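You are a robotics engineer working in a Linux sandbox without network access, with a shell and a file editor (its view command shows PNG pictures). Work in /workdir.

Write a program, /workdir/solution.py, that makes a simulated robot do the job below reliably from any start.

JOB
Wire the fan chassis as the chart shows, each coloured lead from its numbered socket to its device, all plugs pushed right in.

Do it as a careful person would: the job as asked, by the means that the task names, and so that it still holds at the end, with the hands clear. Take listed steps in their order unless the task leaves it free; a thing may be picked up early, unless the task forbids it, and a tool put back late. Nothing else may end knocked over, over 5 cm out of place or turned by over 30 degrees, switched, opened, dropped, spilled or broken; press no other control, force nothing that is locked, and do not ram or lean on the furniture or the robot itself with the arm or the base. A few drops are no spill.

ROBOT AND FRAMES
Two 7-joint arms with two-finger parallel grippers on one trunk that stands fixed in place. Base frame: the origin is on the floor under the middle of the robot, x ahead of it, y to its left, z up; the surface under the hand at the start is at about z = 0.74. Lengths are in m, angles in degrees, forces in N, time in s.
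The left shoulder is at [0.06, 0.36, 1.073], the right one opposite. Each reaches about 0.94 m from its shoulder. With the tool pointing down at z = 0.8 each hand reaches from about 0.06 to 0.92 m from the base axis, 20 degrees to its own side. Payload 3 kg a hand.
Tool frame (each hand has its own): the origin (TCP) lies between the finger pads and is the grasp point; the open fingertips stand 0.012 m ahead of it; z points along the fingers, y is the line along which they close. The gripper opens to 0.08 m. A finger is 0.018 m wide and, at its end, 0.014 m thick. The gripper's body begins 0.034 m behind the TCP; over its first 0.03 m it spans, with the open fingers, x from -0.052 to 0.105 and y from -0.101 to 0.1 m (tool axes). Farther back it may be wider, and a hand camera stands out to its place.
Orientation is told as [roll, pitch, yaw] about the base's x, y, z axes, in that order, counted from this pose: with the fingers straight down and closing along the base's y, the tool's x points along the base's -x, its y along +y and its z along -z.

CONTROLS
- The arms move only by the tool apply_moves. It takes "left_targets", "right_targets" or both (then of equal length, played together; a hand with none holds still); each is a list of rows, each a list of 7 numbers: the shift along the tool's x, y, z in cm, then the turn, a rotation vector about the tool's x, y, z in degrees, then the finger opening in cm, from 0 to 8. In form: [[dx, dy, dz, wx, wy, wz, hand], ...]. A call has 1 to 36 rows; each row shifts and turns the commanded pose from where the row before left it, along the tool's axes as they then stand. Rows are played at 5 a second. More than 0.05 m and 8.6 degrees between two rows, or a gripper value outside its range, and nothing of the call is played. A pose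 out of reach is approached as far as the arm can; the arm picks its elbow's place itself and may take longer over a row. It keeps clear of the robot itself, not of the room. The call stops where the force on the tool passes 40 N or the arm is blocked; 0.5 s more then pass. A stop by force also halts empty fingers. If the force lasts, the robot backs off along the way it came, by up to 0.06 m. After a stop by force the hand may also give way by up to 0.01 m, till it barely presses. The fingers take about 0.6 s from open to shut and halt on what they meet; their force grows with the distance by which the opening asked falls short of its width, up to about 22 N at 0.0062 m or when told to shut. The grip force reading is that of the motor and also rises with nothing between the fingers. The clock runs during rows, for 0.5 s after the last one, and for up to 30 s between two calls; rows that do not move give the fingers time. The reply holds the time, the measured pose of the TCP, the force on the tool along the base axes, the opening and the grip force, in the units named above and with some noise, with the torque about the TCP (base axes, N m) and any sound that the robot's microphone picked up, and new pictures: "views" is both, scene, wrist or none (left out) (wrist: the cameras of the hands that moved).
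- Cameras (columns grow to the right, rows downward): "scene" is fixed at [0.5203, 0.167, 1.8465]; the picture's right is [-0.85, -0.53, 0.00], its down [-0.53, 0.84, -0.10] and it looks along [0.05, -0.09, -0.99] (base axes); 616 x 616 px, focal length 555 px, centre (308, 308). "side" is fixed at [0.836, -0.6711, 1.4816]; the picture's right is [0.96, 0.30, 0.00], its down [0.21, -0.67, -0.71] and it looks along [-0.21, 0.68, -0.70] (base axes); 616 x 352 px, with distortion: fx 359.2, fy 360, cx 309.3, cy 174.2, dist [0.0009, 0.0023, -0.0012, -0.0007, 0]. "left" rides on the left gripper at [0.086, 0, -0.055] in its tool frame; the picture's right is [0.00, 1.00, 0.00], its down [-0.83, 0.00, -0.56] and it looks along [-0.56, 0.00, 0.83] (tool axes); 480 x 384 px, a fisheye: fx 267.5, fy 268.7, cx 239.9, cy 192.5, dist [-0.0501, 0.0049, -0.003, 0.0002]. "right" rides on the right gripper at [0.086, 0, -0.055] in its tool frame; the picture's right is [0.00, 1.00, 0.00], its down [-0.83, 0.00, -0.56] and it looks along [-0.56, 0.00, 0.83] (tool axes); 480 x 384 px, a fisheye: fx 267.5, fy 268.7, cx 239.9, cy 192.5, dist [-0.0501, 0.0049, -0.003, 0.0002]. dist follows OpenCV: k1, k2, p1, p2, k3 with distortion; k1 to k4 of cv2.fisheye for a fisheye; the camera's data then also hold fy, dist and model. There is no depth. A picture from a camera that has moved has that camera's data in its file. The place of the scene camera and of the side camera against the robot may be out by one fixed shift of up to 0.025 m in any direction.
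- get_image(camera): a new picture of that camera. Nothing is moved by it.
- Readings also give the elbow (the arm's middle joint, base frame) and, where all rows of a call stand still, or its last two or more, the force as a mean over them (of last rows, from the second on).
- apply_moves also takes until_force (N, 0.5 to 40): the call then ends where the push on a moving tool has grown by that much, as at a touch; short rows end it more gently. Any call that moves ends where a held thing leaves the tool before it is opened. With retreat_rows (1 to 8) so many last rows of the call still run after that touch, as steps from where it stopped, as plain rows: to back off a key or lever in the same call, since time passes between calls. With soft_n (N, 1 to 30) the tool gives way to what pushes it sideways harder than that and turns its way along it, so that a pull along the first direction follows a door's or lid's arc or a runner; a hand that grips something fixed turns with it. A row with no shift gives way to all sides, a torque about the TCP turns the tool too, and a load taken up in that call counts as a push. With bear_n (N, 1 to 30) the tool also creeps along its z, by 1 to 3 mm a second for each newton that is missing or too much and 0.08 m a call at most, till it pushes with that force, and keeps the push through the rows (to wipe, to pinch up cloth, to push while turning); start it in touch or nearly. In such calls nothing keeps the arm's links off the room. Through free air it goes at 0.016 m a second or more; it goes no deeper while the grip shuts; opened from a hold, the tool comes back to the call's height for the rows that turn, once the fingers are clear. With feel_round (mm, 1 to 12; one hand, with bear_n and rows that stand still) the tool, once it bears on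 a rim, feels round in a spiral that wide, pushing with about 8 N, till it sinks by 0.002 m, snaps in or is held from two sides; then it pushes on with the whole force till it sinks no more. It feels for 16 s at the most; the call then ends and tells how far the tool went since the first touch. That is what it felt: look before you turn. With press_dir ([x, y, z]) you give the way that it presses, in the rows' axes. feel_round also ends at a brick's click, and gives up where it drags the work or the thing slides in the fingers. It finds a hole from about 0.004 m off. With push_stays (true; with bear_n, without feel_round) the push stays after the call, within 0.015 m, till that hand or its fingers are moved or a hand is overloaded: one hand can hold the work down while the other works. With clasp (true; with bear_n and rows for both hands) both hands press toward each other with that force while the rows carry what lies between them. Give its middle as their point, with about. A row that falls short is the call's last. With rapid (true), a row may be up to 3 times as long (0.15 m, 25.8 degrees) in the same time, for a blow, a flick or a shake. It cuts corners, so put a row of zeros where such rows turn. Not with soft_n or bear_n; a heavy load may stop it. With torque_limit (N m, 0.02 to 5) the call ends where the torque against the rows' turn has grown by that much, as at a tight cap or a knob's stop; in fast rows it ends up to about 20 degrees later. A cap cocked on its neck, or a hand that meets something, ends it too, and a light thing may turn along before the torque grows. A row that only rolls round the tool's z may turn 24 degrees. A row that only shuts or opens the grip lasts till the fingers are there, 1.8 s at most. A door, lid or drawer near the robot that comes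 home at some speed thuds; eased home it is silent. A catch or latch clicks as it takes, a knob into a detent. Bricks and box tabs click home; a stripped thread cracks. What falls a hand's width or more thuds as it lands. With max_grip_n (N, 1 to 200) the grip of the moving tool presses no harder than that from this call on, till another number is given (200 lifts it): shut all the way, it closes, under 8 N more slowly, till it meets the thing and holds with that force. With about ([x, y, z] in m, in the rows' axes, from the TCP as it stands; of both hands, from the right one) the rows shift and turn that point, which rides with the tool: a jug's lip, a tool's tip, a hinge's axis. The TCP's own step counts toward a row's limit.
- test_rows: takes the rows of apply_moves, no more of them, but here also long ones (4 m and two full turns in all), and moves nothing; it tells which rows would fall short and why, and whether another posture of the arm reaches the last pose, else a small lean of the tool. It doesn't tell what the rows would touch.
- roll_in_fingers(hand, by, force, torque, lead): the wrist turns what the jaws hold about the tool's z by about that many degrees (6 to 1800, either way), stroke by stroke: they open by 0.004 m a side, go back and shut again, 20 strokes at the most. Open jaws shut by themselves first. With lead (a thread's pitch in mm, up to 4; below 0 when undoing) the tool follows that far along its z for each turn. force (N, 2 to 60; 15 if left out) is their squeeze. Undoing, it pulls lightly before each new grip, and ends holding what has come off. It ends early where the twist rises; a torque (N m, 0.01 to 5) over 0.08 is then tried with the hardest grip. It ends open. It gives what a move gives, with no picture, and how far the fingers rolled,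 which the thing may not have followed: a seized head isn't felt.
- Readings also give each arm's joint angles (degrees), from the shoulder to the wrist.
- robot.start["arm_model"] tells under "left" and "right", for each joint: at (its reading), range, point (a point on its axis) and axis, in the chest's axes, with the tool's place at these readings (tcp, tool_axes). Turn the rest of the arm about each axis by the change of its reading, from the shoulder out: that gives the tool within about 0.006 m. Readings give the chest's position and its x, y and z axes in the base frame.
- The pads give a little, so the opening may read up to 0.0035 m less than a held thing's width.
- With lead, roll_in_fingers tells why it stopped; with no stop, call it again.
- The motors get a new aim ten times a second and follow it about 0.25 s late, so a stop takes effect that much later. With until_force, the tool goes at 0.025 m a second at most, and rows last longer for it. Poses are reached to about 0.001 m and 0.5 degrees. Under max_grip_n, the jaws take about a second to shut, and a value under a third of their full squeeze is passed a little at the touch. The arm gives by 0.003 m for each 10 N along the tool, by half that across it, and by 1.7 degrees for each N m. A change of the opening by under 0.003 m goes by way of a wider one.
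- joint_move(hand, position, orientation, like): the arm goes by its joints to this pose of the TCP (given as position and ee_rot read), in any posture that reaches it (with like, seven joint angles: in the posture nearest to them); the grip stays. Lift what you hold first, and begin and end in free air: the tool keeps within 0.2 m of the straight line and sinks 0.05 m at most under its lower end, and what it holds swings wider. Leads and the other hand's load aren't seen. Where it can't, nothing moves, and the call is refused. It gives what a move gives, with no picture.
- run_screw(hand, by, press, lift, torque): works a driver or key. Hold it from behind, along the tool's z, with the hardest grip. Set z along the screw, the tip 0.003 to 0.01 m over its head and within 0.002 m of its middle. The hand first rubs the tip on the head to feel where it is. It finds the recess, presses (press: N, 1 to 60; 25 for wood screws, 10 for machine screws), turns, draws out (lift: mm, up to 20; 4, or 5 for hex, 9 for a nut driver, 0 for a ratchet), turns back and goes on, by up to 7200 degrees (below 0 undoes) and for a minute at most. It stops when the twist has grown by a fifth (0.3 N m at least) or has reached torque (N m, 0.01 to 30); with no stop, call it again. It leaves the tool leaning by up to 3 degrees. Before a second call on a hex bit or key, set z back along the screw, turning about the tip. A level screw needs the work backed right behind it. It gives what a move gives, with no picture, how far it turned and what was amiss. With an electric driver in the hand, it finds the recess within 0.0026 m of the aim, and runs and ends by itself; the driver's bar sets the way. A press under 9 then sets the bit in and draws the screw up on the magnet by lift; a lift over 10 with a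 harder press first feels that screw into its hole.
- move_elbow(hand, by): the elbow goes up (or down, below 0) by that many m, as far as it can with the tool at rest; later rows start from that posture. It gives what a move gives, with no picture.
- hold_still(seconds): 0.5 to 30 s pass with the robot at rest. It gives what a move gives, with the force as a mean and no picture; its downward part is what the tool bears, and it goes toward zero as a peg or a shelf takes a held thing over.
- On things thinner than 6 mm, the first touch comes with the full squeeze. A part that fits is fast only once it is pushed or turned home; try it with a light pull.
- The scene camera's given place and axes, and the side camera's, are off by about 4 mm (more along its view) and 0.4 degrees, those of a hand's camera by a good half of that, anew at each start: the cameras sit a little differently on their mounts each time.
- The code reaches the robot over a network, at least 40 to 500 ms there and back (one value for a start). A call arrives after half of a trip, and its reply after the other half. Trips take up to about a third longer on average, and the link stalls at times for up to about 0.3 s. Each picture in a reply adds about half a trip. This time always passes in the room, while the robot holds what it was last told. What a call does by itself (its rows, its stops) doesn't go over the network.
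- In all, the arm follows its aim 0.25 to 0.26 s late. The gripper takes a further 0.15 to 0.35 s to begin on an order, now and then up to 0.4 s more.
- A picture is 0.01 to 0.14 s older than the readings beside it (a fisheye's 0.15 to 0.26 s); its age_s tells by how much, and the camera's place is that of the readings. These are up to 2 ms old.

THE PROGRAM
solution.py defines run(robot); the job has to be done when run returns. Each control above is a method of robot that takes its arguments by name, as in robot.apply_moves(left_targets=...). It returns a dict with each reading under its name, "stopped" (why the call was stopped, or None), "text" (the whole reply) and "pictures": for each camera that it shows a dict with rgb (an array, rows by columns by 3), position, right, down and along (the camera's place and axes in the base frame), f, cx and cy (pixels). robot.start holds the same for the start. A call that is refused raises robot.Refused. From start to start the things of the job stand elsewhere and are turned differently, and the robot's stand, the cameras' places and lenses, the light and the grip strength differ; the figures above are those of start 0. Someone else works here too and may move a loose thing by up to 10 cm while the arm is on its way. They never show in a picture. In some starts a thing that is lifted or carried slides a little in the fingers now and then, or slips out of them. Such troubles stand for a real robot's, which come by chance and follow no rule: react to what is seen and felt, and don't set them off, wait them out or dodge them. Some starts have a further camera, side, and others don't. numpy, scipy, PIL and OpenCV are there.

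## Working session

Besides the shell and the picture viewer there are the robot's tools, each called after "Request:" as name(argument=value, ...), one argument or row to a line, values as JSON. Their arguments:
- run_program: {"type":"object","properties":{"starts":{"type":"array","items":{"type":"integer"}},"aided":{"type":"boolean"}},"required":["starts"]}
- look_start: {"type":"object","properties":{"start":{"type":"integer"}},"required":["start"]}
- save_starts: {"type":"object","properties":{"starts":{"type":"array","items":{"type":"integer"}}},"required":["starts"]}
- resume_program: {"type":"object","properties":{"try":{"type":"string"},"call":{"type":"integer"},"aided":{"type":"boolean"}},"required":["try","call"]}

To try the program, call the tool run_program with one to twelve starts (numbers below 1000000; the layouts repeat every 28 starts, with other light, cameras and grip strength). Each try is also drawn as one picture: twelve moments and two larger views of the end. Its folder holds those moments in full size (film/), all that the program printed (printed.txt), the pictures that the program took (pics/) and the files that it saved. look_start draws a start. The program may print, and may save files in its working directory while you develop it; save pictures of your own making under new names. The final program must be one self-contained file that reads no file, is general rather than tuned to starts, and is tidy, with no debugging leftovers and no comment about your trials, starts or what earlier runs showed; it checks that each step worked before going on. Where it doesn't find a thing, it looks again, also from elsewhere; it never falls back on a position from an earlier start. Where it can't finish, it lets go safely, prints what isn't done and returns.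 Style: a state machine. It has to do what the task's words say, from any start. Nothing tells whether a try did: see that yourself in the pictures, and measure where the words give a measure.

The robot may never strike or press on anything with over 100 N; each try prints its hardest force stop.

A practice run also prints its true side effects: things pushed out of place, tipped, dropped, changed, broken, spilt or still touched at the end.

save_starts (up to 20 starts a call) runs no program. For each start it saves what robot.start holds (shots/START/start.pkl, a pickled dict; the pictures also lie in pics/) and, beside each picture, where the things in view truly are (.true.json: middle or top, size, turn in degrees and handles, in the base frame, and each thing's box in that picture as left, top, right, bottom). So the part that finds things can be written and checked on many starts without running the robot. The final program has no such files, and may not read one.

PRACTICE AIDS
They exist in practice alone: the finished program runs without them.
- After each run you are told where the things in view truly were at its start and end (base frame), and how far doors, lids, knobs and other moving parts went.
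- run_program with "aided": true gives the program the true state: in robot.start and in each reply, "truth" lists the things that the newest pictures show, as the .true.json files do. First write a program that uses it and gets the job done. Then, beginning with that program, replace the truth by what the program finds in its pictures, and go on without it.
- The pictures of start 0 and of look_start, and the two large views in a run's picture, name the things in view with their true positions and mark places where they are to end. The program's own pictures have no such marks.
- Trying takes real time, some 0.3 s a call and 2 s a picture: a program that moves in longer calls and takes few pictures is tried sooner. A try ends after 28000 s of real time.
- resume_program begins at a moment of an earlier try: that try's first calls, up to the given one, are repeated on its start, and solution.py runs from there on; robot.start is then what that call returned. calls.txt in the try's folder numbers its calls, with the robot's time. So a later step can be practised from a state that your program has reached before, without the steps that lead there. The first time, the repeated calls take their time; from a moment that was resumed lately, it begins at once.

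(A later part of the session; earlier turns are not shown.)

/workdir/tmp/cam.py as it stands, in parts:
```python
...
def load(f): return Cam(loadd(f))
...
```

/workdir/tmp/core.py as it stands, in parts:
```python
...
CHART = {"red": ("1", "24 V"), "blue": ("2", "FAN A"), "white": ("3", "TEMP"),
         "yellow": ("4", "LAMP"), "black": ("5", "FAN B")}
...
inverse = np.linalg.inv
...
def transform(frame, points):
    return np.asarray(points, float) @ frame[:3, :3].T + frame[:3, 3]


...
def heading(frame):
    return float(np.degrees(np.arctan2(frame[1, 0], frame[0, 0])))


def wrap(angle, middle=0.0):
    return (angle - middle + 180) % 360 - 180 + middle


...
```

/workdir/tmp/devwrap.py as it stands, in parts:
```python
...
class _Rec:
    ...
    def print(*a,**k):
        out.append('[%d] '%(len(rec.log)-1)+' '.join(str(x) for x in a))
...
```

```bash
cd /workdir && cat src/10_view.py
```

```text
# ---------------------------------------------------------------- hand cameras

class View:
    """A hand camera's fisheye picture, with the tool's pose and opening at that time."""

    def __init__(self, picture, side, tool, opening, mount):
        self.rgb = np.asarray(picture["rgb"], np.float32)
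        self.grey = self.rgb.mean(2)
        self.side, self.tool, self.opening = side, tool, opening
        self.focal = np.array([picture["f"], picture["fy"]])
        self.centre = np.array([picture["cx"], picture["cy"]])
        self.lens = np.append(np.asarray(picture["dist"], float)[::-1], 1.0)
        self.given = pose(picture["position"])
        axes = np.column_stack([picture["right"], picture["down"], picture["along"]])
        self.given[:3, :3] = Rotation.from_matrix(axes).as_matrix()
        self.mount_at(mount)
        self._colours = None

    def mount_at(self, mount):
        """Correct the given camera pose by a shift (m) and three angles, in its own axes."""
        self.pose = self.given @ pose(mount[:3], *mount[3:])
        self.place = self.pose[:3, 3]

    def project(self, points):
        local = (np.asarray(points, float) - self.place) @ self.pose[:3, :3]
        radius = np.maximum(np.hypot(local[..., 0], local[..., 1]), 1e-9)
        angle = np.minimum(np.arctan2(radius, local[..., 2]), 1.5)
        scale = angle * np.polyval(self.lens, angle * angle) / radius
        return local[..., :2] * scale[..., None] * self.focal + self.centre

    @staticmethod
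    def read(image, pixels):
        """Interpolate an image at a two-dimensional array of pixels."""
        return cv2.remap(image, pixels.astype(np.float32), None, cv2.INTER_LINEAR)

    def sample(self, image, points):
        return self.read(image, self.project(points))

    def silhouette(self, frame, boxes):
        """Mask of the pixels that boxes cover; they are cut in slices, since the lens bends them."""
        mask = np.zeros(self.grey.shape, np.uint8)
        for low, high in boxes:
            cuts = np.linspace(low[1], high[1], 2 + int((high[1] - low[1]) / 0.02))
            for span in zip(cuts, cuts[1:]):
                part = grid((low[0], high[0]), span, (low[2], high[2]))
                pixels = np.rint(self.project(transform(frame, part))).astype(np.int32)
                cv2.fillConvexPoly(mask, cv2.convexHull(pixels), 1)
        return mask > 0

    def clear_of_hand(self):
        """Mask of the pixels inside the lens's circle that the hand itself doesn't cover."""
        inner = self.opening / 2 - 0.001
        boxes = [[(-0.024, -0.105, -0.052), (0.024, 0.105, -0.032)]]
        for sign in (-1, 1):
            for outer, tip in ((0.016, 0.012), (0.028, -0.004)):
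                near, far = sorted((sign * inner, sign * (inner + outer)))
                boxes.append([(-0.011, near, -0.036), (0.011, far, tip)])
        rows, columns = np.indices(self.grey.shape)
        in_lens = np.hypot(columns - self.centre[0], rows - self.centre[1]) < 1.03 * self.focal[0]
        return in_lens & ~self.silhouette(self.tool, boxes)

    def rays(self, pixels):
        bent = (np.asarray(pixels, float) - self.centre) / self.focal
        radius = np.maximum(np.linalg.norm(bent, axis=-1, keepdims=True), 1e-9)
        angle = radius
        for _ in range(8):
            angle = radius / np.polyval(self.lens, angle * angle)
        return np.concatenate([bent * np.sin(angle) / radius, np.cos(angle)], -1) @ self.pose[:3, :3].T

    def at_height(self, pixels, z):
        rays = self.rays(pixels)
        return self.place + rays * (z - self.place[2]) / np.minimum(rays[..., 2:], -1e-3)

    @property
    def colours(self):
        """For each lead's colour, and for the green mat, how much each pixel looks like it."""
        if self._colours is None:
            self._colours = colour_maps(self.rgb)
        return self._colours


def colour_maps(rgb):
    red, green, blue = np.log(rgb + 8).transpose(2, 0, 1)
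    light = np.log(rgb.mean(2) + 8)
    redness, blueness = red - green, blue - green
    on_mat = ((redness < -0.16) & (blueness < -0.04) & (blueness > -0.45)).astype(np.float32)

    def around(image):
        """The mat's own value near each pixel, which follows shadows and colour casts."""
        small = [cv2.resize(a, None, fx=0.25, fy=0.25, interpolation=cv2.INTER_AREA)
                 for a in (image * on_mat, on_mat)]
        total, share = (cv2.GaussianBlur(a, (0, 0), 4) + 0.01 * a.mean() + 1e-9 for a in small)
        return cv2.resize(total / share, image.shape[::-1])

    lighter = light - around(light)
    greenness = redness / np.minimum(around(redness), -0.2)
    neutral = ramp(greenness, 0.7, 0.3) * ramp(redness, 0.4, 0.2) * ramp(blueness, 0.3, 0.15)
    maps = {"red": ramp(redness, 0.15, 0.55) * ramp(blueness, -0.6, -0.35),
            "blue": ramp(blueness, 0.0, 0.3) * ramp(blue - red, 0.25, 0.5),
            "yellow": ramp(blueness, -0.4, -0.8) * ramp(redness, 0.6, 0.4) * ramp(redness, -0.25, -0.05),
            "white": neutral * ramp(blueness, -0.5, -0.25) * ramp(lighter, 0.1, 0.45),
            "black": neutral * ramp(blueness, -0.4, -0.2) * ramp(lighter, 0.05, -0.2)}
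    maps["mat"] = np.clip(1 - sum(maps.values()), 0, 1)
    return {name: image.astype(np.float32) for name, image in maps.items()}


@dataclass
class Edges:
    """Points on a model's edges and where one picture shows these edges."""
    view: View
    points: np.ndarray
    pixels: np.ndarray
    normals: np.ndarray
    weights: np.ndarray

    def misfit(self, frame):
        seen = self.view.project(transform(frame, self.points))
        return ((seen - self.pixels) * self.normals).sum(1)


def find_edges(view, frame, model, strength, reach, image):
    """Search across a model's edges, up to `reach` pixels to either side.

    `model` holds points, their edges' directions and a direction to the edges' outer side.
    `strength` turns the image's profiles (inside to outside, in half pixels) into edge strengths.
    """
    points, along, outward = model
    pixels, ahead, outside = (view.project(transform(frame, points + 1e-4 * step))
                              for step in (0, along, outward))
    normals = unit(ahead - pixels)[:, ::-1] * (1, -1)
    normals *= np.sign(((outside - pixels) * normals).sum(1))[:, None]
    steps = np.arange(-reach - 3, reach + 3.1, 0.5)
    profiles = view.read(image, pixels[:, None] + steps[:, None] * normals[:, None])
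    strengths = strength(profiles)
    best = 6 + np.argmax((strengths * np.exp(-0.5 * (steps / reach) ** 2))[:, 6:-6], 1)
    before, top, after = (strengths[np.arange(len(best)), best + k] for k in (-1, 0, 1))
    offsets = steps[best] + 0.5 * peak_offset(before, top, after)
    in_picture = (profiles.sum(2) > 0).all(1)
    return Edges(view, points, pixels + offsets[:, None] * normals, normals,
                 ramp(top, 1.0, 6.0) * in_picture)


def slope(profiles):
    """Change per pixel along profiles that are sampled in half pixels."""
    return 2 * ndimage.gaussian_filter1d(profiles, 1.2, axis=1, order=1)


def edge_model(segments, count):
    """Spread points over segments given as (start, end, outward direction)."""
    start, end, outward = np.asarray(segments, float).transpose(1, 0, 2)
    shares = (np.arange(count) + 1) / (count + 1)
    points = start[:, None] + shares[:, None] * (end - start)[:, None]
    return points.reshape(-1, 3), np.repeat(unit(end - start), count, 0), np.repeat(outward, count, 0)


PAD_BACK, PAD_END, PAD_TOP = 0.0094, 0.0100, -0.0050


def find_finger_edges(view, reach):
    """The outlines of the dark finger pads, which tie the camera to the tool."""
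    segments = []
    for sign in (-1, 1):
        face, back, shank = (sign * (view.opening / 2 + y) for y in (0, PAD_BACK, 0.0083))
        x = FINGER_HALF_WIDTH
        segments += [((x, back, PAD_TOP), (x, back, PAD_END), (0, sign, 0)),
                     ((x, face, PAD_END), (x, back, PAD_END), (0, 0, 1)),
                     ((x, shank, PAD_TOP), (-x, shank, PAD_TOP), (0, sign, 0))]
    return find_edges(view, view.tool, edge_model(segments, 7),
                      lambda profiles: slope(profiles.mean(2)), reach, view.rgb)


def calibrate_on_fingers(view):
    """The shift of the camera on its mount, or None if the fingers don't show clearly."""
    mount = np.zeros(6)

    def misfit(shift):
        mount[:3] = shift
        view.mount_at(mount)
        return np.append(edges.weights * edges.misfit(view.tool), shift / 0.01)

    for reach in (14, 10, 6, 3):
        edges = find_finger_edges(view, reach)
        misfit(least_squares(misfit, mount[:3].copy(), x_scale=0.001, loss="soft_l1", f_scale=0.3).x)
    agreeing = (np.abs(edges.misfit(view.tool)) < 0.8) & (edges.weights > 0.5)
    return mount if agreeing.mean() > 0.6 else None
```

```bash
cd /workdir && cat src/20_chassis.py src/30_plugs.py
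```

```text
# ---------------------------------------------------------------- finding the chassis

# The chassis's front as rectangles: middle y, width, middle z, height, brightness.
FRONT = ([(0.240, 0.056, 0.001, 0.050, 0.9), (0.148, 0.082, 0.001, 0.050, 0.8),
          (0.000, 0.190, 0.001, 0.050, 0.3), (-0.138, 0.044, 0.001, 0.050, 0.9),
          (-0.193, 0.044, 0.001, 0.050, 0.1), (-0.266, 0.056, 0.001, 0.050, 0.9)]
         + [(SOCKETS[name], 0.021, 0.0, 0.015, 0.9) for name in "12345"]
         + [(SOCKETS["LAMP"], 0.0132, 0.0, 0.0092, 0.6)]
         + [(y, 0.012, 0.0, 0.008, 0.1) for y in SOCKETS.values()])
MARK_PIXEL = 0.00025


def front_brightness(points):
    """The expected brightness at points of the chassis's front; NaN between the devices."""
    brightness = np.full(points.shape[:-1], np.nan, np.float32)
    for y, width, z, height, value in FRONT:
        brightness[(np.abs(points[..., 1] - y) < width / 2)
                   & (np.abs(points[..., 2] - z) < height / 2)] = value
    return brightness


def front_patch(middle, half_size):
    """A fine raster of points on the chassis's front."""
    across, up = (np.arange(-n, n + 1) * MARK_PIXEL for n in np.rint(np.divide(half_size, MARK_PIXEL)))
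    return middle + grid([0], across, up).reshape(len(across), len(up), 3)


def lamp_candidates(view, bench_z):
    hue, saturation, value = cv2.cvtColor(view.rgb / 255, cv2.COLOR_RGB2HSV).transpose(2, 0, 1)
    orange = (hue > 15) & (hue < 41) & (saturation > 0.45) & (value > 0.2)
    orange = cv2.morphologyEx(orange.astype(np.uint8), cv2.MORPH_OPEN, np.ones((4, 4), np.uint8))
    _, _, stats, middles = cv2.connectedComponentsWithStats(orange)
    for index in 1 + np.argsort(-stats[1:, cv2.CC_STAT_AREA])[:3]:
        place = view.at_height(middles[index], bench_z + SOCKET_HEIGHT + 0.040)
        size = np.sqrt(stats[index, cv2.CC_STAT_AREA]) * np.linalg.norm(place - view.place) / view.focal[0]
        if 0.012 < size < 0.05:
            yield place


def find_chassis(views, bench_z):
    """The chassis's rough pose: near an orange lamp, where its front matches the pictures best."""
    points = grid([0], np.arange(-0.292, 0.27, 0.004), [-0.016, -0.006, 0.0, 0.006])
    points = points[np.isfinite(front_brightness(points))]
    expected = front_brightness(points)
    images = [np.dstack([np.log(cv2.GaussianBlur(view.grey, (0, 0), 0.8) + 20),
                         view.clear_of_hand()]).astype(np.float32) for view in views]
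    lamp = CHASSIS_BOXES[2].mean(0) * (1, 1, 0)

    def best_of(options):
        frames = [pose((x, y, bench_z + SOCKET_HEIGHT), yaw) @ pose(-lamp) for x, y, yaw in options]
        placed = np.array([transform(frame, points) for frame in frames])
        scores, counts = 0, 0
        for view, image in zip(views, images):
            seen, weights = view.sample(image, placed).transpose(2, 0, 1)
            count = weights.sum(1, keepdims=True) + 1e-6
            a, b = (weights * (x - (weights * x).sum(1, keepdims=True) / count) for x in (seen, expected))
            scores += count[:, 0] * (a * b).sum(1) / np.sqrt((a * a).sum(1) * (b * b).sum(1) + 1e-6)
            counts += count[:, 0]
        scores = scores / np.maximum(counts, 0.6 * len(points))
        best = int(np.argmax(scores))
        return scores[best], options[best], frames[best]

    wide, fine = np.linspace(-0.012, 0.012, 5), np.linspace(-1, 1, 7)
    found = [best_of((*place[:2], 0) + grid(wide, wide, np.arange(-30, 31, 2.5)))
             for view in views for place in lamp_candidates(view, bench_z)]
    if not found:
        return None
    score, option, frame = max(found, key=lambda item: item[0])
    for shift, turn in ((0.009, 2.0), (0.003, 0.75)):
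        score, option, frame = best_of(option + grid(fine * shift, fine * shift, fine * turn))
    return frame if score > 0.65 else None


@dataclass
class Mark:
    """A patch of the chassis's front that is easy to find again."""
    middle: np.ndarray
    half_size: tuple
    template: np.ndarray

    def find(self, view, chassis, reach):
        """The pixel at which the view shows the mark, or None."""
        patch = transform(chassis, front_patch(self.middle, np.add(self.half_size, reach)))
        if unit(patch[0, 0] - view.place) @ chassis[:3, 0] < 0.45:
            return None
        match = cv2.matchTemplate(view.sample(view.grey, patch), self.template, cv2.TM_CCOEFF_NORMED)
        i, j = np.unravel_index(np.argmax(match), match.shape)
        if match[i, j] < 0.88 or not (0 < i < match.shape[0] - 1 and 0 < j < match.shape[1] - 1):
            return None
        shift = np.array([0, i + peak_offset(*match[i - 1:i + 2, j]) - match.shape[0] // 2,
                          j + peak_offset(*match[i, j - 1:j + 2]) - match.shape[1] // 2])
        return view.project(transform(chassis, self.middle + shift * MARK_PIXEL))


def socket_marks():
    marks = {}
    for name, y in SOCKETS.items():
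        middle, half_size = np.array([0, y, 0.0]), (0.014, 0.009)
        template = cv2.GaussianBlur(front_brightness(front_patch(middle, half_size)), (0, 0), 3)
        marks[name] = Mark(middle, half_size, template)
    return marks


def label_marks(views, chassis):
    """The lettering over the sockets, which still shows when plugs fill these."""
    marks = {}
    clear = [view.clear_of_hand().astype(np.float32) for view in views]
    for name, y in SOCKETS.items():
        middle, half_size = np.array([0, y, 0.017]), (0.011 if name.isdigit() else 0.019, 0.008)
        patch = transform(chassis, front_patch(middle, half_size))
        showing = [view for view, mask in zip(views, clear) if view.sample(mask, patch).min() > 0.5]
        if showing:
            view = min(showing, key=lambda v: np.linalg.norm(patch[0, 0] - v.place))
            marks["over " + name] = Mark(middle, half_size, view.sample(view.grey, patch))
    return marks


def refine_chassis(views, chassis, marks, reach, height_doubt=1e-5):
    """The chassis's pose from its marks and the number of marks that agree with it."""
    sightings = [(view, mark.middle, pixel) for view in views for mark in marks
                 if (pixel := mark.find(view, chassis, reach)) is not None]
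    if not sightings:
        return chassis, 0
    doubt = np.array([reach, reach, height_doubt, 100 * reach])

    def errors(change):
        frame = chassis @ pose(change[:3], change[3])
        return np.array([view.project(transform(frame, point)) - pixel for view, point, pixel in sightings])

    change = least_squares(lambda c: np.append(errors(c), 0.3 * c / doubt), np.zeros(4),
                           x_scale=doubt, loss="soft_l1", f_scale=0.7).x
    return chassis @ pose(change[:3], change[3]), int((np.linalg.norm(errors(change), axis=1) < 2.5).sum())


# ---------------------------------------------------------------- finding plugs

@dataclass(eq=False)
class Plug:
    colour: str
    pose: np.ndarray
    score: float
    views: list = field(default_factory=list)


# Where a plug's own colour, its pale nose and its surroundings are looked for.
ON_BODY = grid(np.linspace(-0.0095, 0.0095, 4), (-0.0045, 0, 0.0045), [0.005])
ON_NOSE = grid((0.0175, 0.020), (-0.002, 0.002), [0.003])
ON_CABLE = grid((-0.016, -0.021, -0.027, -0.033), [0], [0])
BESIDE_PLUG = np.vstack([grid((-0.008, 0.0, 0.008), (-0.014, 0.014), [0]),
                         grid([-0.024], (-0.008, 0.008), [0]),
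                         grid([0.020], (-0.011, 0.011), [0.002]),
                         grid((0.027, 0.032), [0], [0.002])])


def match_plug(view, colour, place, yaws, reach):
    """The best match of a level plug within reach of a place."""
    own, pale = view.colours[colour], view.colours["white"]
    turn = (yaws[1] - yaws[0]) / 2
    for _ in range(2):
        shifts = np.linspace(-reach, reach, 7)
        options = grid(place[0] + shifts, place[1] + shifts, yaws)
        turns = Rotation.from_euler("z", options[:, 2:], degrees=True).as_matrix()
        middles = np.column_stack([options[:, :2], np.full(len(options), place[2])])

        def share(image, points):
            return view.sample(image, middles[:, None] + points @ turns.transpose(0, 2, 1)).mean(1)

        scores = (0.45 * share(own, ON_BODY) + 0.3 * share(pale, ON_NOSE) + 0.25 * share(own, ON_CABLE)
                  - 0.6 * share(own, BESIDE_PLUG) - 0.2 * share(pale, BESIDE_PLUG[-4:]))
        best = int(np.argmax(scores))
        place, yaw = middles[best], options[best, 2]
        yaws, reach = yaw + np.linspace(-turn, turn, 5), reach / 3
    return Plug(colour, pose(place, yaw), float(scores[best]), [view])


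def find_plugs(view, colour, bench_z, allowed):
    """All plugs of one colour whose body shows in the allowed pixels, the best first."""
    thickness = cv2.distanceTransform(((view.colours[colour] > 0.5) & allowed).astype(np.uint8),
                                      cv2.DIST_L2, 5)
    thickness = cv2.GaussianBlur(thickness, (0, 0), 1.0)
    pixels = np.argwhere((thickness > 1.6) & (thickness >= ndimage.maximum_filter(thickness, 5)))[:, ::-1]
    places = view.at_height(pixels, bench_z + PLUG_BODY[1, 2])
    distances = np.linalg.norm(places - view.place, axis=1)
    radii = thickness[pixels[:, 1], pixels[:, 0]] * distances / view.focal[0]
    tried, plugs = [], []
    for index in np.argsort(-radii):
        place = places[index]
        if (0.0036 < radii[index] < 0.014 and distances[index] < min(0.6, 2.6 * (view.place[2] - bench_z))
                and all(np.linalg.norm(place - other) > 0.008 for other in tried) and len(tried) < 12):
            tried.append(place)
            plugs.append(match_plug(view, colour, place, np.arange(0, 360, 12), 0.0075))
    return distinct([plug for plug in plugs if plug.score > 0.55], lambda plug: plug.score)


def distinct(plugs, rank):
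    """Merge the sightings of the same plug into the one that ranks highest."""
    kept = []
    for plug in sorted(plugs, key=rank, reverse=True):
        same = next((other for other in kept if apart(plug.pose, other.pose) < 0.014), None)
        if same is None:
            kept.append(plug)
        elif same.colour == plug.colour and apart(plug.pose, same.pose) < 0.007:
            same.views += [view for view in plug.views if view not in same.views]
    return kept


def box_outline(box, eye):
    """The edges of a box that form its outline seen from a point, as segments."""
    segments = []
    for along in range(3):
        across = [axis for axis in range(3) if axis != along]
        for ends in itertools.product((0, 1), repeat=2):
            signs = 2 * np.array(ends) - 1
            facing = signs * (eye[across] - box[ends, across]) > 0
            if facing.sum() == 1:
                segment = np.array([box[0], box[1], np.zeros(3)])
                segment[:2, across], segment[2, across] = box[ends, across], signs
                segments.append(segment)
    return segments


def hidden_by(box, points, eye):
    """Which points a box hides from the eye."""
    with np.errstate(divide="ignore", invalid="ignore"):
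        crossings = (np.asarray(box)[:, None] - points) / (eye - points)
    return np.maximum(crossings.min(0).max(1), 0) < crossings.max(0).min(1)


def find_plug_edges(view, colour, frame, reach):
    """The outlines of a plug's body and nose near a guess of its pose."""
    eye = transform(inverse(frame), view.place)
    rounding = np.array([[0.0002], [-0.0002]])
    sleeve = [(-0.045, -0.005, -0.005), (-0.012, 0.005, 0.005)]
    found = []
    for box, hiding, name, count in ((PLUG_BODY, (PLUG_NOSE - 4 * rounding, sleeve), colour, 7),
                                     (PLUG_NOSE, (PLUG_BODY - 4 * rounding,), "white", 4)):
        model = edge_model(box_outline(box + rounding, eye), count)
        shown = ~np.any([hidden_by(other, model[0], eye) for other in hiding], 0)
        if shown.any():
            image = np.dstack([view.rgb, view.colours[name]])
            found.append(find_edges(view, frame, [part[shown] for part in model], colour_end, reach, image))
    return found


def colour_end(profiles):
    """Edge strength where a colour, the profiles' fourth channel, gives way to another."""
    own = ndimage.uniform_filter1d(profiles[..., 3], 4, axis=1)
    ending = np.clip(np.roll(own, 3, 1) - np.roll(own, -4, 1), 0, 1)
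    return np.sqrt(np.linalg.norm(slope(profiles[..., :3]), axis=2)) * 3 * ramp(ending, 0.1, 0.6)


def fit_plug(views, colour, guess, doubt, reaches=(0.003, 0.0015, 0.001)):
    """Fit a plug's outline. `doubt` is how far the guess may be off in x, y, z, yaw, pitch, roll.

    Returns the pose and the share of the outline that the pictures confirm.
    """
    doubt, change = np.asarray(doubt, float), np.zeros(6)

    def placed(change):
        return guess @ pose(change[:3] * doubt[:3], *(change[3:] * doubt[3:]))

    def misfit(change):
        frame = placed(change)
        return np.concatenate([edges.misfit(frame) for edges in found])

    for reach in reaches:
        frame = placed(change)
        found = [edges for view in views for edges in find_plug_edges(
            view, colour, frame, max(2, round(reach * view.focal[0] / apart(frame, view.pose))))]
        weights = np.concatenate([edges.weights for edges in found])
        errors = misfit(change)
        rates = np.column_stack([(misfit(change + step) - errors) / 0.01 for step in 0.01 * np.eye(6)])
        step = np.zeros(6)
        for tolerance in (4.0, 2.0, 1.0, 0.7, 0.5, 0.5):
            trust = weights / (1 + ((errors + rates @ step) / tolerance) ** 2) / 0.5 ** 2
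            step = -np.linalg.solve(rates.T * trust @ rates + np.eye(6), rates.T * trust @ errors + change)
        change = change + step
    return placed(change), float(np.mean((np.abs(misfit(change)) < 1.0) & (weights > 0.3)))
```

```bash
cd /workdir && cat tmp/build.sh tmp/devwrap.py tmp/recio.py tmp/t7.py tmp/t8.py tmp/mont.py
```

```text
#!/bin/bash
cd /workdir
cat src/[0-9]*.py > tmp/core.py
if [ "$1" = final ]; then cp tmp/core.py solution.py; else cat tmp/core.py $@ tmp/devwrap.py > solution.py; fi
python3 -m py_compile solution.py

# ---- development recorder ----
import pickle as _pk, io as _io, sys as _sys, traceback as _tb
class _Rec:
    def __init__(s, robot):
        s._r=robot; s.start=robot.start; s.Refused=robot.Refused; s.log=[]; s._put('start',{},robot.start)
    def _put(s,name,kw,r):
        d={k:v for k,v in r.items() if k!='pictures'}
        d['pictures']={c:{**{k:v for k,v in p.items() if k!='rgb'},'png':0} for c,p in (r.get('pictures') or {}).items()}
        s.log.append((name,kw,d))
    def __getattr__(s,name):
        f=getattr(s._r,name)
        def g(**kw):
            r=f(**kw); s._put(name,kw,r); return r
        return g
_run=run
def run(robot):
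    global print, _REC
    rec=_REC=_Rec(robot); out=[]
    import builtins
    def print(*a,**k):
        out.append('[%d] '%(len(rec.log)-1)+' '.join(str(x) for x in a))
    np.set_printoptions(precision=4,suppress=True,linewidth=200)
    try:
        _run(rec)
    except Exception:
        out.append(_tb.format_exc()); builtins.print('CRASH')
    finally:
        open('log.txt','w').write('\n'.join(out)+'\n')
        for _,_,d in rec.log:
            for p in d['pictures'].values(): p.pop('png')
        _pk.dump(rec.log,open('rec.pkl','wb'))
        builtins.print('\n'.join(out[-2:])[-400:])
import pickle, glob, json, numpy as np, cv2, os
def rec(d, images=True):
    log=pickle.load(open(d+'/rec.pkl','rb'))
    files={}
    for f in sorted(glob.glob(d+'/pics/*.png'),key=lambda f:int(os.path.basename(f).split('_')[0])):
        files.setdefault(os.path.basename(f)[:-4].split('_')[1],[]).append(f)
    for name,kw,r in log:
        for c,p in r['pictures'].items():
            if files.get(c):
                p['file']=files[c].pop(0)
                if images: p['rgb']=cv2.imread(p['file'])[...,::-1].copy()
    return log
import core, pickle
from core import *
np.set_printoptions(precision=2,suppress=True,linewidth=200)
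def mk(r,s,m=np.zeros(6)): return View(r['pictures'][s],s,tool_pose(r[s+'_position'],*r[s+'_ee_rot'][::-1]),r[s+'_grip_width'],m)
R=[pickle.load(open(f'shots/{i}/start.pkl','rb')) for i in range(28)]
if __name__=='__main__':
  for s in ('left','right'):
    M=[];E=[]
    for i,r in enumerate(R):
        v=mk(r,s); m=calibrate_on_fingers(v)
        if m is None: print('fail',i,s); continue
        e=find_finger_edges(v,3); E.append(np.median(e.misfit(v.tool).reshape(6,7),1)); M.append((inverse(v.tool)@v.given)[:3,:3]@m[:3]*1000)
    print(s,np.mean(M,0),np.std(M,0),np.abs(M).max(0),np.median(E,0),np.std(E,0))
from t7 import *
import time
TR=pickle.load(open('tmp/truth.pkl','rb')); CH={}; ERR=[]
for i,r in enumerate(R):
    vs=[mk(r,s) for s in ('left','right')]
    for v in vs: calibrate_on_fingers(v)
    t=time.time(); c=find_chassis(vs,0.74); t1=time.time()-t
    if c is None: print(i,'no chassis'); continue
    c2,n=refine_chassis(vs,c,socket_marks().values(),0.008,0.002); CH[i]=c2
    ch=[t for t in TR[i] if 'chassis' in t['name']]
    t=time.time(); P=[]
    for v in vs:
        al=v.clear_of_hand()&~v.silhouette(c2,CHASSIS_BOXES)
        for col in CHART: P+=[p for p in find_plugs(v,col,0.74,al) if transform(inverse(c2),p.pose[:3,3])[0]<0.12]
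    P=distinct(P,lambda p:p.score-apart(p.pose,p.views[0].pose)); fp=[]; ok=[]
    for p in P:
        T=[t for t in TR[i] if t['name']==p.colour+' plug' and np.linalg.norm(t['centre']-p.pose[:3,3])<0.012 and abs(wrap(t['yaw']+90-heading(p.pose)))<25]
        f,q=fit_plug(p.views,p.colour,p.pose,(.003,.003,.0005,8,2,2))
        if not T: fp.append((p.colour,round(p.score,2),round(q,2))); continue
        ok.append(p.score); tp=pose(T[0]['centre'],T[0]['yaw']+90); e=inverse(tp)@f; ERR.append([*e[:3,3]*1000,heading(e),q])
    print(i,'%.1f %.1f'%(t1,time.time()-t),n,'%.1f'%(apart(c,c2)*1000),c2[:3,3].round(4).tolist(),'%.1f'%heading(c2),transform(inverse(c2),ch[0]['centre'])*1000 if ch else '',len(ok),'%.2f'%min(ok),fp)
print(np.mean(ERR,0),np.std(ERR,0)); pickle.dump(CH,open('tmp/ch.pkl','wb'))
import sys, cv2, numpy as np
def mont(files, cols, out, scale=1.0, labels=None):
    ims=[cv2.imread(f) if isinstance(f,str) else f for f in files]
    ims=[cv2.resize(i,None,fx=scale,fy=scale,interpolation=cv2.INTER_CUBIC if scale>1 else cv2.INTER_AREA) for i in ims]
    h=max(i.shape[0] for i in ims); w=max(i.shape[1] for i in ims)
    rows=(len(ims)+cols-1)//cols
    M=np.zeros((rows*h,cols*w,3),np.uint8)
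    for k,i in enumerate(ims):
        i=i.copy()
        if labels is not None:
            cv2.putText(i,str(labels[k]),(3,16),0,0.55,(0,0,0),3);cv2.putText(i,str(labels[k]),(3,16),0,0.55,(0,255,255),1)
        M[k//cols*h:k//cols*h+i.shape[0],k%cols*w:k%cols*w+i.shape[1]]=i
    cv2.imwrite(out,M)
if __name__=='__main__':
    mont(sys.argv[4:],int(sys.argv[2]),sys.argv[1],float(sys.argv[3]),[f.split('/')[-1][:-4] for f in sys.argv[4:]])
```

View /workdir/start0/pics/000_scene.png

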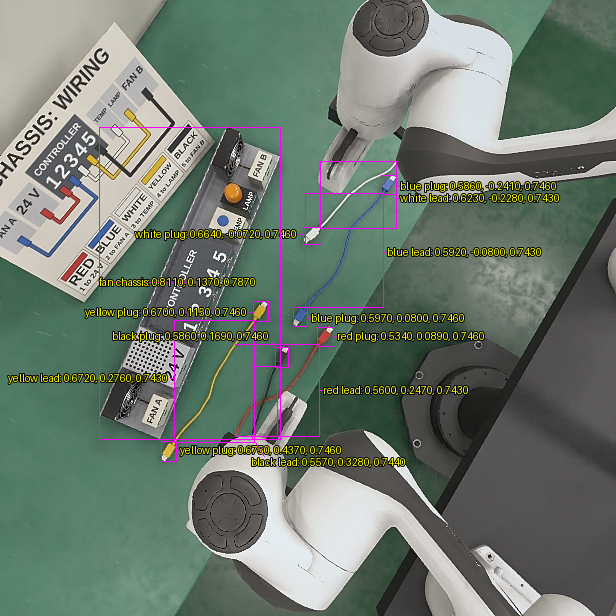

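```bash
cd /workdir && python3 tmp/mont.py tmp/m.png 2 1.5 start0/pics/000_left.png start0/pics/000_right.png; cat tmp/base.py | head -120; ls runs/009_start0 runs/009_start0/pics
```

```text
import numpy as np, cv2, pickle, json
from scipy.spatial.transform import Rotation as Rot
DOWN = np.diag([-1.0, 1.0, -1.0])
def tool_axes(yaw=0.0, pitch=0.0, roll=0.0):
    return Rot.from_euler('xyz', [roll, pitch, yaw], degrees=True).as_matrix() @ DOWN
class Arm:
    def __init__(s, robot, side):
        s.robot=robot; s.side=side; s.read(robot.start); s.sync(); s.grip=s.width*100
    def read(s, r):
        s.r=r
        s.p=np.array(r[s.side+'_position']); e=r[s.side+'_ee_rot']; s.R=tool_axes(e[2],e[1],e[0])
        s.f=np.array(r[s.side+'_wrist_force']); s.width=r[s.side+'_grip_width']
    def sync(s):
        s.cp=s.p.copy(); s.cR=s.R.copy()
    def rows(s,p,R,grip,step=0.03,turn=7.0,n=None):
        rv=Rot.from_matrix(s.cR.T@R).as_rotvec()
        n=n or max(1,int(np.ceil(max(np.linalg.norm(p-s.cp)/step,np.degrees(np.linalg.norm(rv))/turn))))
        d=(p-s.cp)/n; out=[]; Q=s.cR
        for i in range(n):
            out.append([*(Q.T@d*100),*np.degrees(rv/n),min(8.0,grip)])
            Q=Q@Rot.from_rotvec(rv/n).as_matrix()
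        s.cp=np.array(p,float); s.cR=R
        return [[float(x) for x in r] for r in out]
    def go(s,p=None,R=None,grip=None,step=0.03,turn=7.0,n=None,still=0,**kw):
        p=s.cp if p is None else np.array(p,float); R=s.cR if R is None else R
        if grip is not None: s.grip=grip
        rows=s.rows(p,R,s.grip,step,turn,n)+[[0,0,0,0,0,0,min(8,s.grip)]]*still
        for i in range(0,len(rows),36):
            r=s.robot.apply_moves(**{s.side+'_targets':rows[i:i+36]},**kw); s.read(r)
            if 'out of reach' in r['text']: print('REACH',r['text'].split('out of reach')[1][:160]); s.sync()
            if r['stopped']:
                print('STOP',r['stopped']); s.sync(); break
        return r
    def pic(s,cam=None):
        r=s.robot.get_image(camera=cam or s.side)
        return r
runs/009_start0:
calls.txt
film
film.png
log.txt
pics
printed.txt
rec.pkl
solution.py

runs/009_start0/pics:
027_right.json
027_right.png
094_right.json
094_right.png
096_right.json
096_right.png
098_right.json
098_right.png
101_scene.json
101_scene.png
```

View /workdir/tmp/m.png

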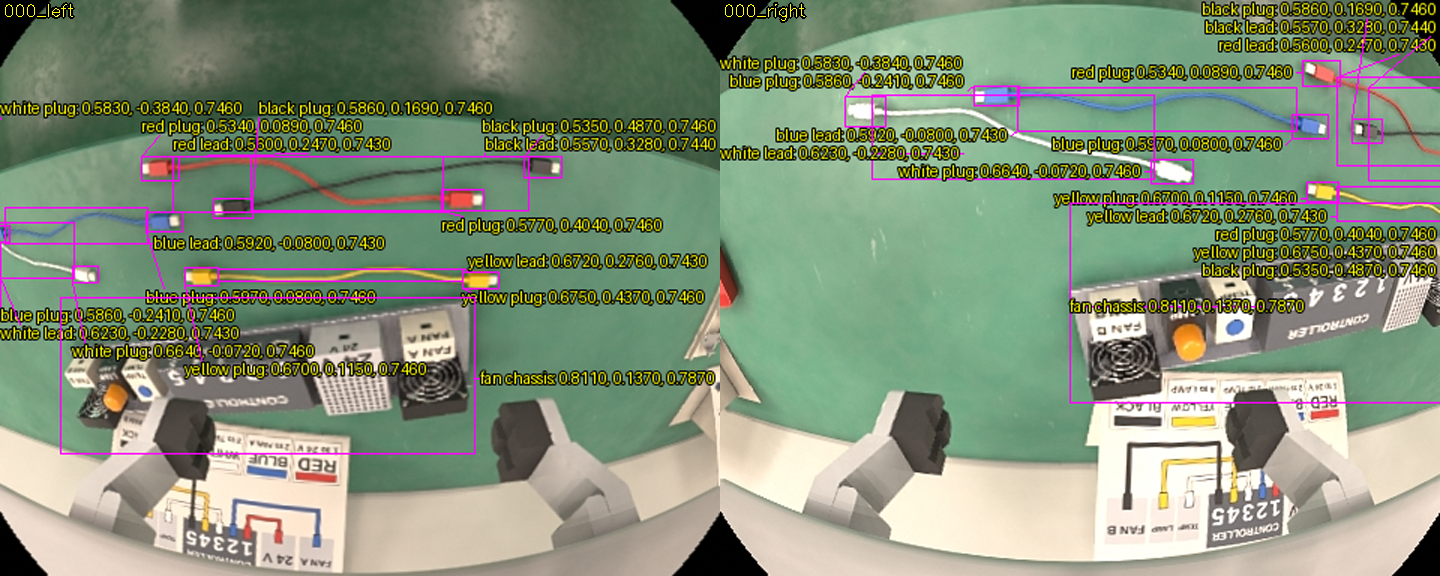

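```bash
cd /workdir && cat > tmp/p1.py <<'E'
from core import *
import pickle
TR=pickle.load(open('tmp/truth.pkl','rb')); CH=pickle.load(open('tmp/ch.pkl','rb'))
print(TR[0][:4])
for i in range(28):
    c=CH[i]; s=f'{i:2d} ({c[0,3]:.2f},{c[1,3]:.2f},{heading(c):.0f}) '
    for col in CHART:
        P=[t for t in TR[i] if t['name']==col+' plug']
        L=sorted([(*transform(inverse(c),t['centre']),wrap(t['yaw']+90-heading(c))) for t in P],key=lambda a:a[1])
        s+=col[0 if col!='black' else 4]+':'+' '.join(f'{-a[0]*100:.0f},{a[1]*100:.0f},{a[3]:.0f}' for a in L)+' | '
    print(s)
E
python3 tmp/p1.py; python3 - <<'E'
import pickle
r=pickle.load(open('/workdir/shots/0/start.pkl','rb'))
print(r.keys()); print(r['arm_model'])
E
```

```text
[{'name': 'red lead', 'centre': [0.56, 0.247, 0.743], 'corners': [[0.578, 0.384, 0.746], [0.578, 0.384, 0.746], [0.536, 0.109, 0.746], [0.536, 0.109, 0.746]], 'top_z': 0.746, 'box': [115, 104, 295, 141]}, {'name': 'red plug', 'centre': [0.577, 0.404, 0.746], 'size': [0.015, 0.012, 0.042], 'yaw': 2.0, 'tilt': 90, 'foot_top_z': [0.74, 0.752], 'box': [294, 126, 322, 140]}, {'name': 'red plug', 'centre': [0.534, 0.089, 0.746], 'size': [0.015, 0.012, 0.042], 'yaw': 175.0, 'tilt': 90, 'foot_top_z': [0.74, 0.752], 'box': [94, 104, 119, 120]}, {'name': 'blue lead', 'centre': [0.592, -0.08, 0.743], 'corners': [[0.587, -0.221, 0.746], [0.596, 0.06, 0.746], [0.596, 0.06, 0.746], [0.587, -0.221, 0.746]], 'top_z': 0.746, 'box': [3, 138, 98, 162]}]
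 0 (0.75,0.14,10) r:22,-1,-105 13,29,82 | b:23,-34,-102 16,-3,78 | w:25,-48,-115 12,-19,66 | y:9,-1,-101 3,31,79 | k:16,6,-95 16,38,80 | 
 1 (0.71,-0.03,13) r:16,15,-104 9,46,76 | b:17,-31,-93 16,1,80 | w:26,-36,-109 13,-7,70 | y:7,15,-109 -4,45,71 | k:23,4,-104 15,35,76 | 
 2 (0.68,0.09,-9) r:15,10,-65 28,40,113 | b:15,-38,-83 19,-6,97 | w:4,-40,-73 14,-9,107 | y:12,-0,-61 25,29,115 | k:7,-2,-78 14,29,102 | 
 3 (0.72,0.13,-2) r:24,10,-101 18,41,79 | b:7,-52,-95 4,-20,85 | w:13,-43,-87 15,-11,93 | y:2,9,-53 13,39,99 | k:9,-10,-94 7,22,87 | 
 4 (0.69,0.06,3) r:6,3,-73 17,33,117 | b:8,-46,-94 6,-14,86 | w:11,-30,-86 14,3,94 | y:4,12,-89 5,44,92 | k:14,14,-90 12,45,98 | 
 5 (0.74,0.08,-7) r:19,16,-99 14,47,81 | b:8,-42,-91 7,-10,89 | w:14,-34,-78 21,-2,102 | y:12,-2,-86 13,30,90 | k:9,4,-70 18,35,92 | 
 6 (0.77,0.07,8) r:10,13,-87 8,45,84 | b:23,-32,-111 13,-2,73 | w:16,-35,-79 24,-4,104 | y:19,-7,-119 9,23,76 | k:17,6,-103 14,37,93 | 
 7 (0.79,-0.05,7) r:12,0,-81 17,32,99 | b:19,-35,-109 8,-5,71 | w:22,-46,-93 20,-14,87 | y:6,8,-98 1,40,82 | k:9,7,-92 8,39,88 | 
 8 (0.68,0.09,6) r:14,15,-109 3,46,71 | b:16,-32,-97 12,0,83 | w:10,-48,-88 11,-15,92 | y:8,-3,-91 7,29,89 | k:10,10,-117 -4,39,64 | 
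 9 (0.81,0.14,-0) r:16,-12,-101 10,20,79 | b:10,-55,-91 9,-22,89 | w:17,-48,-72 27,-18,108 | y:7,5,-102 0,37,78 | k:22,7,-99 17,38,81 | 
10 (0.80,0.12,-3) r:6,18,-66 18,48,113 | b:13,-25,-78 19,6,98 | w:16,-37,-91 14,-5,88 | y:10,-3,-95 7,29,85 | k:13,4,-82 17,36,98 | 
11 (0.67,0.09,3) r:24,-2,-97 20,30,83 | b:17,-43,-104 9,-12,74 | w:9,-36,-82 13,-4,98 | y:21,6,-115 8,35,65 | k:14,14,-110 3,45,70 | 
12 (0.78,0.11,5) r:21,14,-105 12,45,75 | b:13,-39,-84 17,-7,96 | w:17,-46,-81 22,-15,99 | y:10,5,-104 0,36,71 | k:5,11,-104 3,43,83 | 
13 (0.75,0.02,-8) r:17,-4,-84 21,28,96 | b:1,-49,-73 8,-18,98 | w:12,-38,-93 11,-6,88 | y:7,2,-82 12,34,98 | k:13,4,-79 19,35,101 | 
14 (0.79,0.00,-4) r:12,3,-86 14,35,94 | b:9,-27,-72 19,4,108 | w:4,-44,-80 10,-12,100 | y:8,1,-98 4,33,85 | k:8,12,-89 9,44,96 | 
15 (0.73,0.05,-3) r:21,5,-88 21,37,90 | b:4,-53,-69 17,-24,108 | w:10,-58,-81 10,-27,95 | y:11,-8,-96 8,24,84 | k:23,-2,-104 16,29,76 | 
16 (0.73,0.05,6) r:7,12,-88 8,44,92 | b:15,-29,-81 18,2,80 | w:20,-35,-94 14,-4,80 | y:7,6,-94 4,38,86 | k:13,6,-95 10,38,86 | 
17 (0.73,0.12,1) r:12,14,-87 6,46,71 | b:-1,-39,-68 12,-9,112 | w:16,-40,-87 17,-8,93 | y:5,8,-96 2,40,85 | k:14,-2,-80 19,30,99 | 
18 (0.69,0.10,-3) r:25,14,-102 18,45,77 | b:9,-45,-82 13,-13,98 | w:12,-52,-89 13,-20,90 | y:11,6,-86 13,38,94 | k:9,-2,-70 21,28,112 | 
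19 (0.79,0.01,5) r:6,-5,-88 15,24,130 | b:19,-44,-96 15,-12,84 | w:19,-32,-91 19,0,89 | y:9,3,-94 6,35,86 | k:13,11,-99 1,41,68 | 
20 (0.68,0.06,6) r:13,20,-90 15,52,92 | b:5,-46,-86 8,-14,94 | w:27,-29,-94 26,4,86 | y:5,11,-98 1,43,82 | k:19,12,-97 11,43,85 | 
21 (0.68,0.15,7) r:13,9,-100 8,41,82 | b:20,-40,-121 9,-10,74 | w:23,-54,-114 10,-25,66 | y:15,-7,-100 9,24,80 | k:18,5,-89 20,37,92 | 
22 (0.77,0.11,-3) r:19,10,-99 11,42,79 | b:4,-39,-77 11,-8,102 | w:2,-46,-84 7,-14,100 | y:5,1,-87 6,33,93 | k:13,6,-97 15,38,101 | 
23 (0.72,0.11,-9) r:10,17,-70 21,47,106 | b:1,-44,-75 7,-13,88 | w:15,-34,-101 9,-2,78 | y:13,2,-74 12,33,71 | k:21,2,-74 30,34,106 | 
24 (0.72,0.09,6) r:11,-6,-82 16,26,98 | b:19,-39,-94 17,-7,86 | w:26,-36,-96 23,-4,84 | y:6,-4,-88 8,28,92 | k:8,10,-110 0,41,77 | 
25 (0.73,0.01,1) r:14,14,-105 5,45,77 | b:14,-36,-87 17,-4,95 | w:19,-34,-102 12,-3,76 | y:6,1,-90 3,33,72 | k:9,8,-85 15,40,87 | 
26 (0.65,0.13,-7) r:16,8,-77 20,39,96 | b:-7,-53,-64 7,-24,116 | w:3,-50,-68 15,-20,112 | y:11,-7,-92 10,25,88 | k:20,-2,-96 23,30,111 | 
27 (0.74,0.11,-6) r:8,15,-65 19,45,92 | b:24,-28,-85 27,4,95 | w:7,-34,-69 18,-4,111 | y:7,4,-86 11,36,97 | k:12,7,-74 15,39,92 | 
dict_keys(['stopped', 'text', 'clock', 'left_position', 'left_ee_rot', 'left_wrist_force', 'left_ft_torque', 'left_grip_width', 'left_grasp_force', 'left_joint angles', 'left_elbow', 'right_position', 'right_ee_rot', 'right_wrist_force', 'right_ft_torque', 'right_grip_width', 'right_grasp_force', 'right_joint angles', 'right_elbow', 'chest position', 'chest axes', 'pictures', 'arm_model'])
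{'left': {'at': [2.94, -13.73, 4.5, 134.65, 1.25, 59.05, 6.66], 'range': [[-164.0, 164.0], [-99.0, 99.0], [-164.0, 164.0], [6.0, 174.0], [-164.0, 164.0], [-33.0, 179.0], [-209.0, 119.0]], 'point': [[0.06, 0.36, 0.0], [0.06, 0.36, 0.0], [-0.0149, 0.3638, 0.307], [0.0645, 0.3533, 0.3265], [0.4336, 0.3083, 0.1997], [0.4336, 0.3083, 0.1997], [0.521, 0.2981, 0.0927]], 'axis': [[0.0, 0.0, -1.0], [0.0513, 0.9987, 0.0], [0.2371, -0.0122, -0.9714], [0.1272, 0.9917, 0.0186], [-0.8518, 0.0996, 0.5143], [0.1161, 0.9932, -0.0001], [0.0, 0.0001, 1.0]], 'slides': [False, False, False, False, False, False, False], 'tcp': [0.521, 0.2981, -0.0073], 'tool_axes': [[-1.0, 0.0001, 0.0], [0.0001, 1.0, -0.0001], [0.0, -0.0001, -1.0]]}, 'right': {'at': [14.64, 10.1, 4.78, 105.77, -0.93, 64.16, 19.76], 'range': [[-164.0, 164.0], [-99.0, 99.0], [-164.0, 164.0], [6.0, 174.0], [-164.0, 164.0], [-33.0, 179.0], [-209.0, 119.0]], 'point': [[0.06, -0.36, 0.0], [0.06, -0.36, 0.0], [0.1136, -0.346, 0.3111], [0.1902, -0.3189, 0.2967], [0.5497, -0.1912, 0.2036], [0.5497, -0.1912, 0.2036], [0.6326, -0.1615, 0.0966]], 'axis': [[0.0, 0.0, 1.0], [-0.2527, 0.9675, 0.0], [0.1696, 0.0443, 0.9845], [-0.3313, 0.9434, 0.0146], [0.8471, 0.3042, -0.4358], [-0.338, 0.9412, 0.0], [0.0001, 0.0, -1.0]], 'slides': [False, False, False, False, False, False, False], 'tcp': [0.6326, -0.1615, -0.0034], 'tool_axes': [[-1.0, 0.0002, -0.0001], [0.0002, 1.0, 0.0], [0.0001, 0.0, -1.0]]}}
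```

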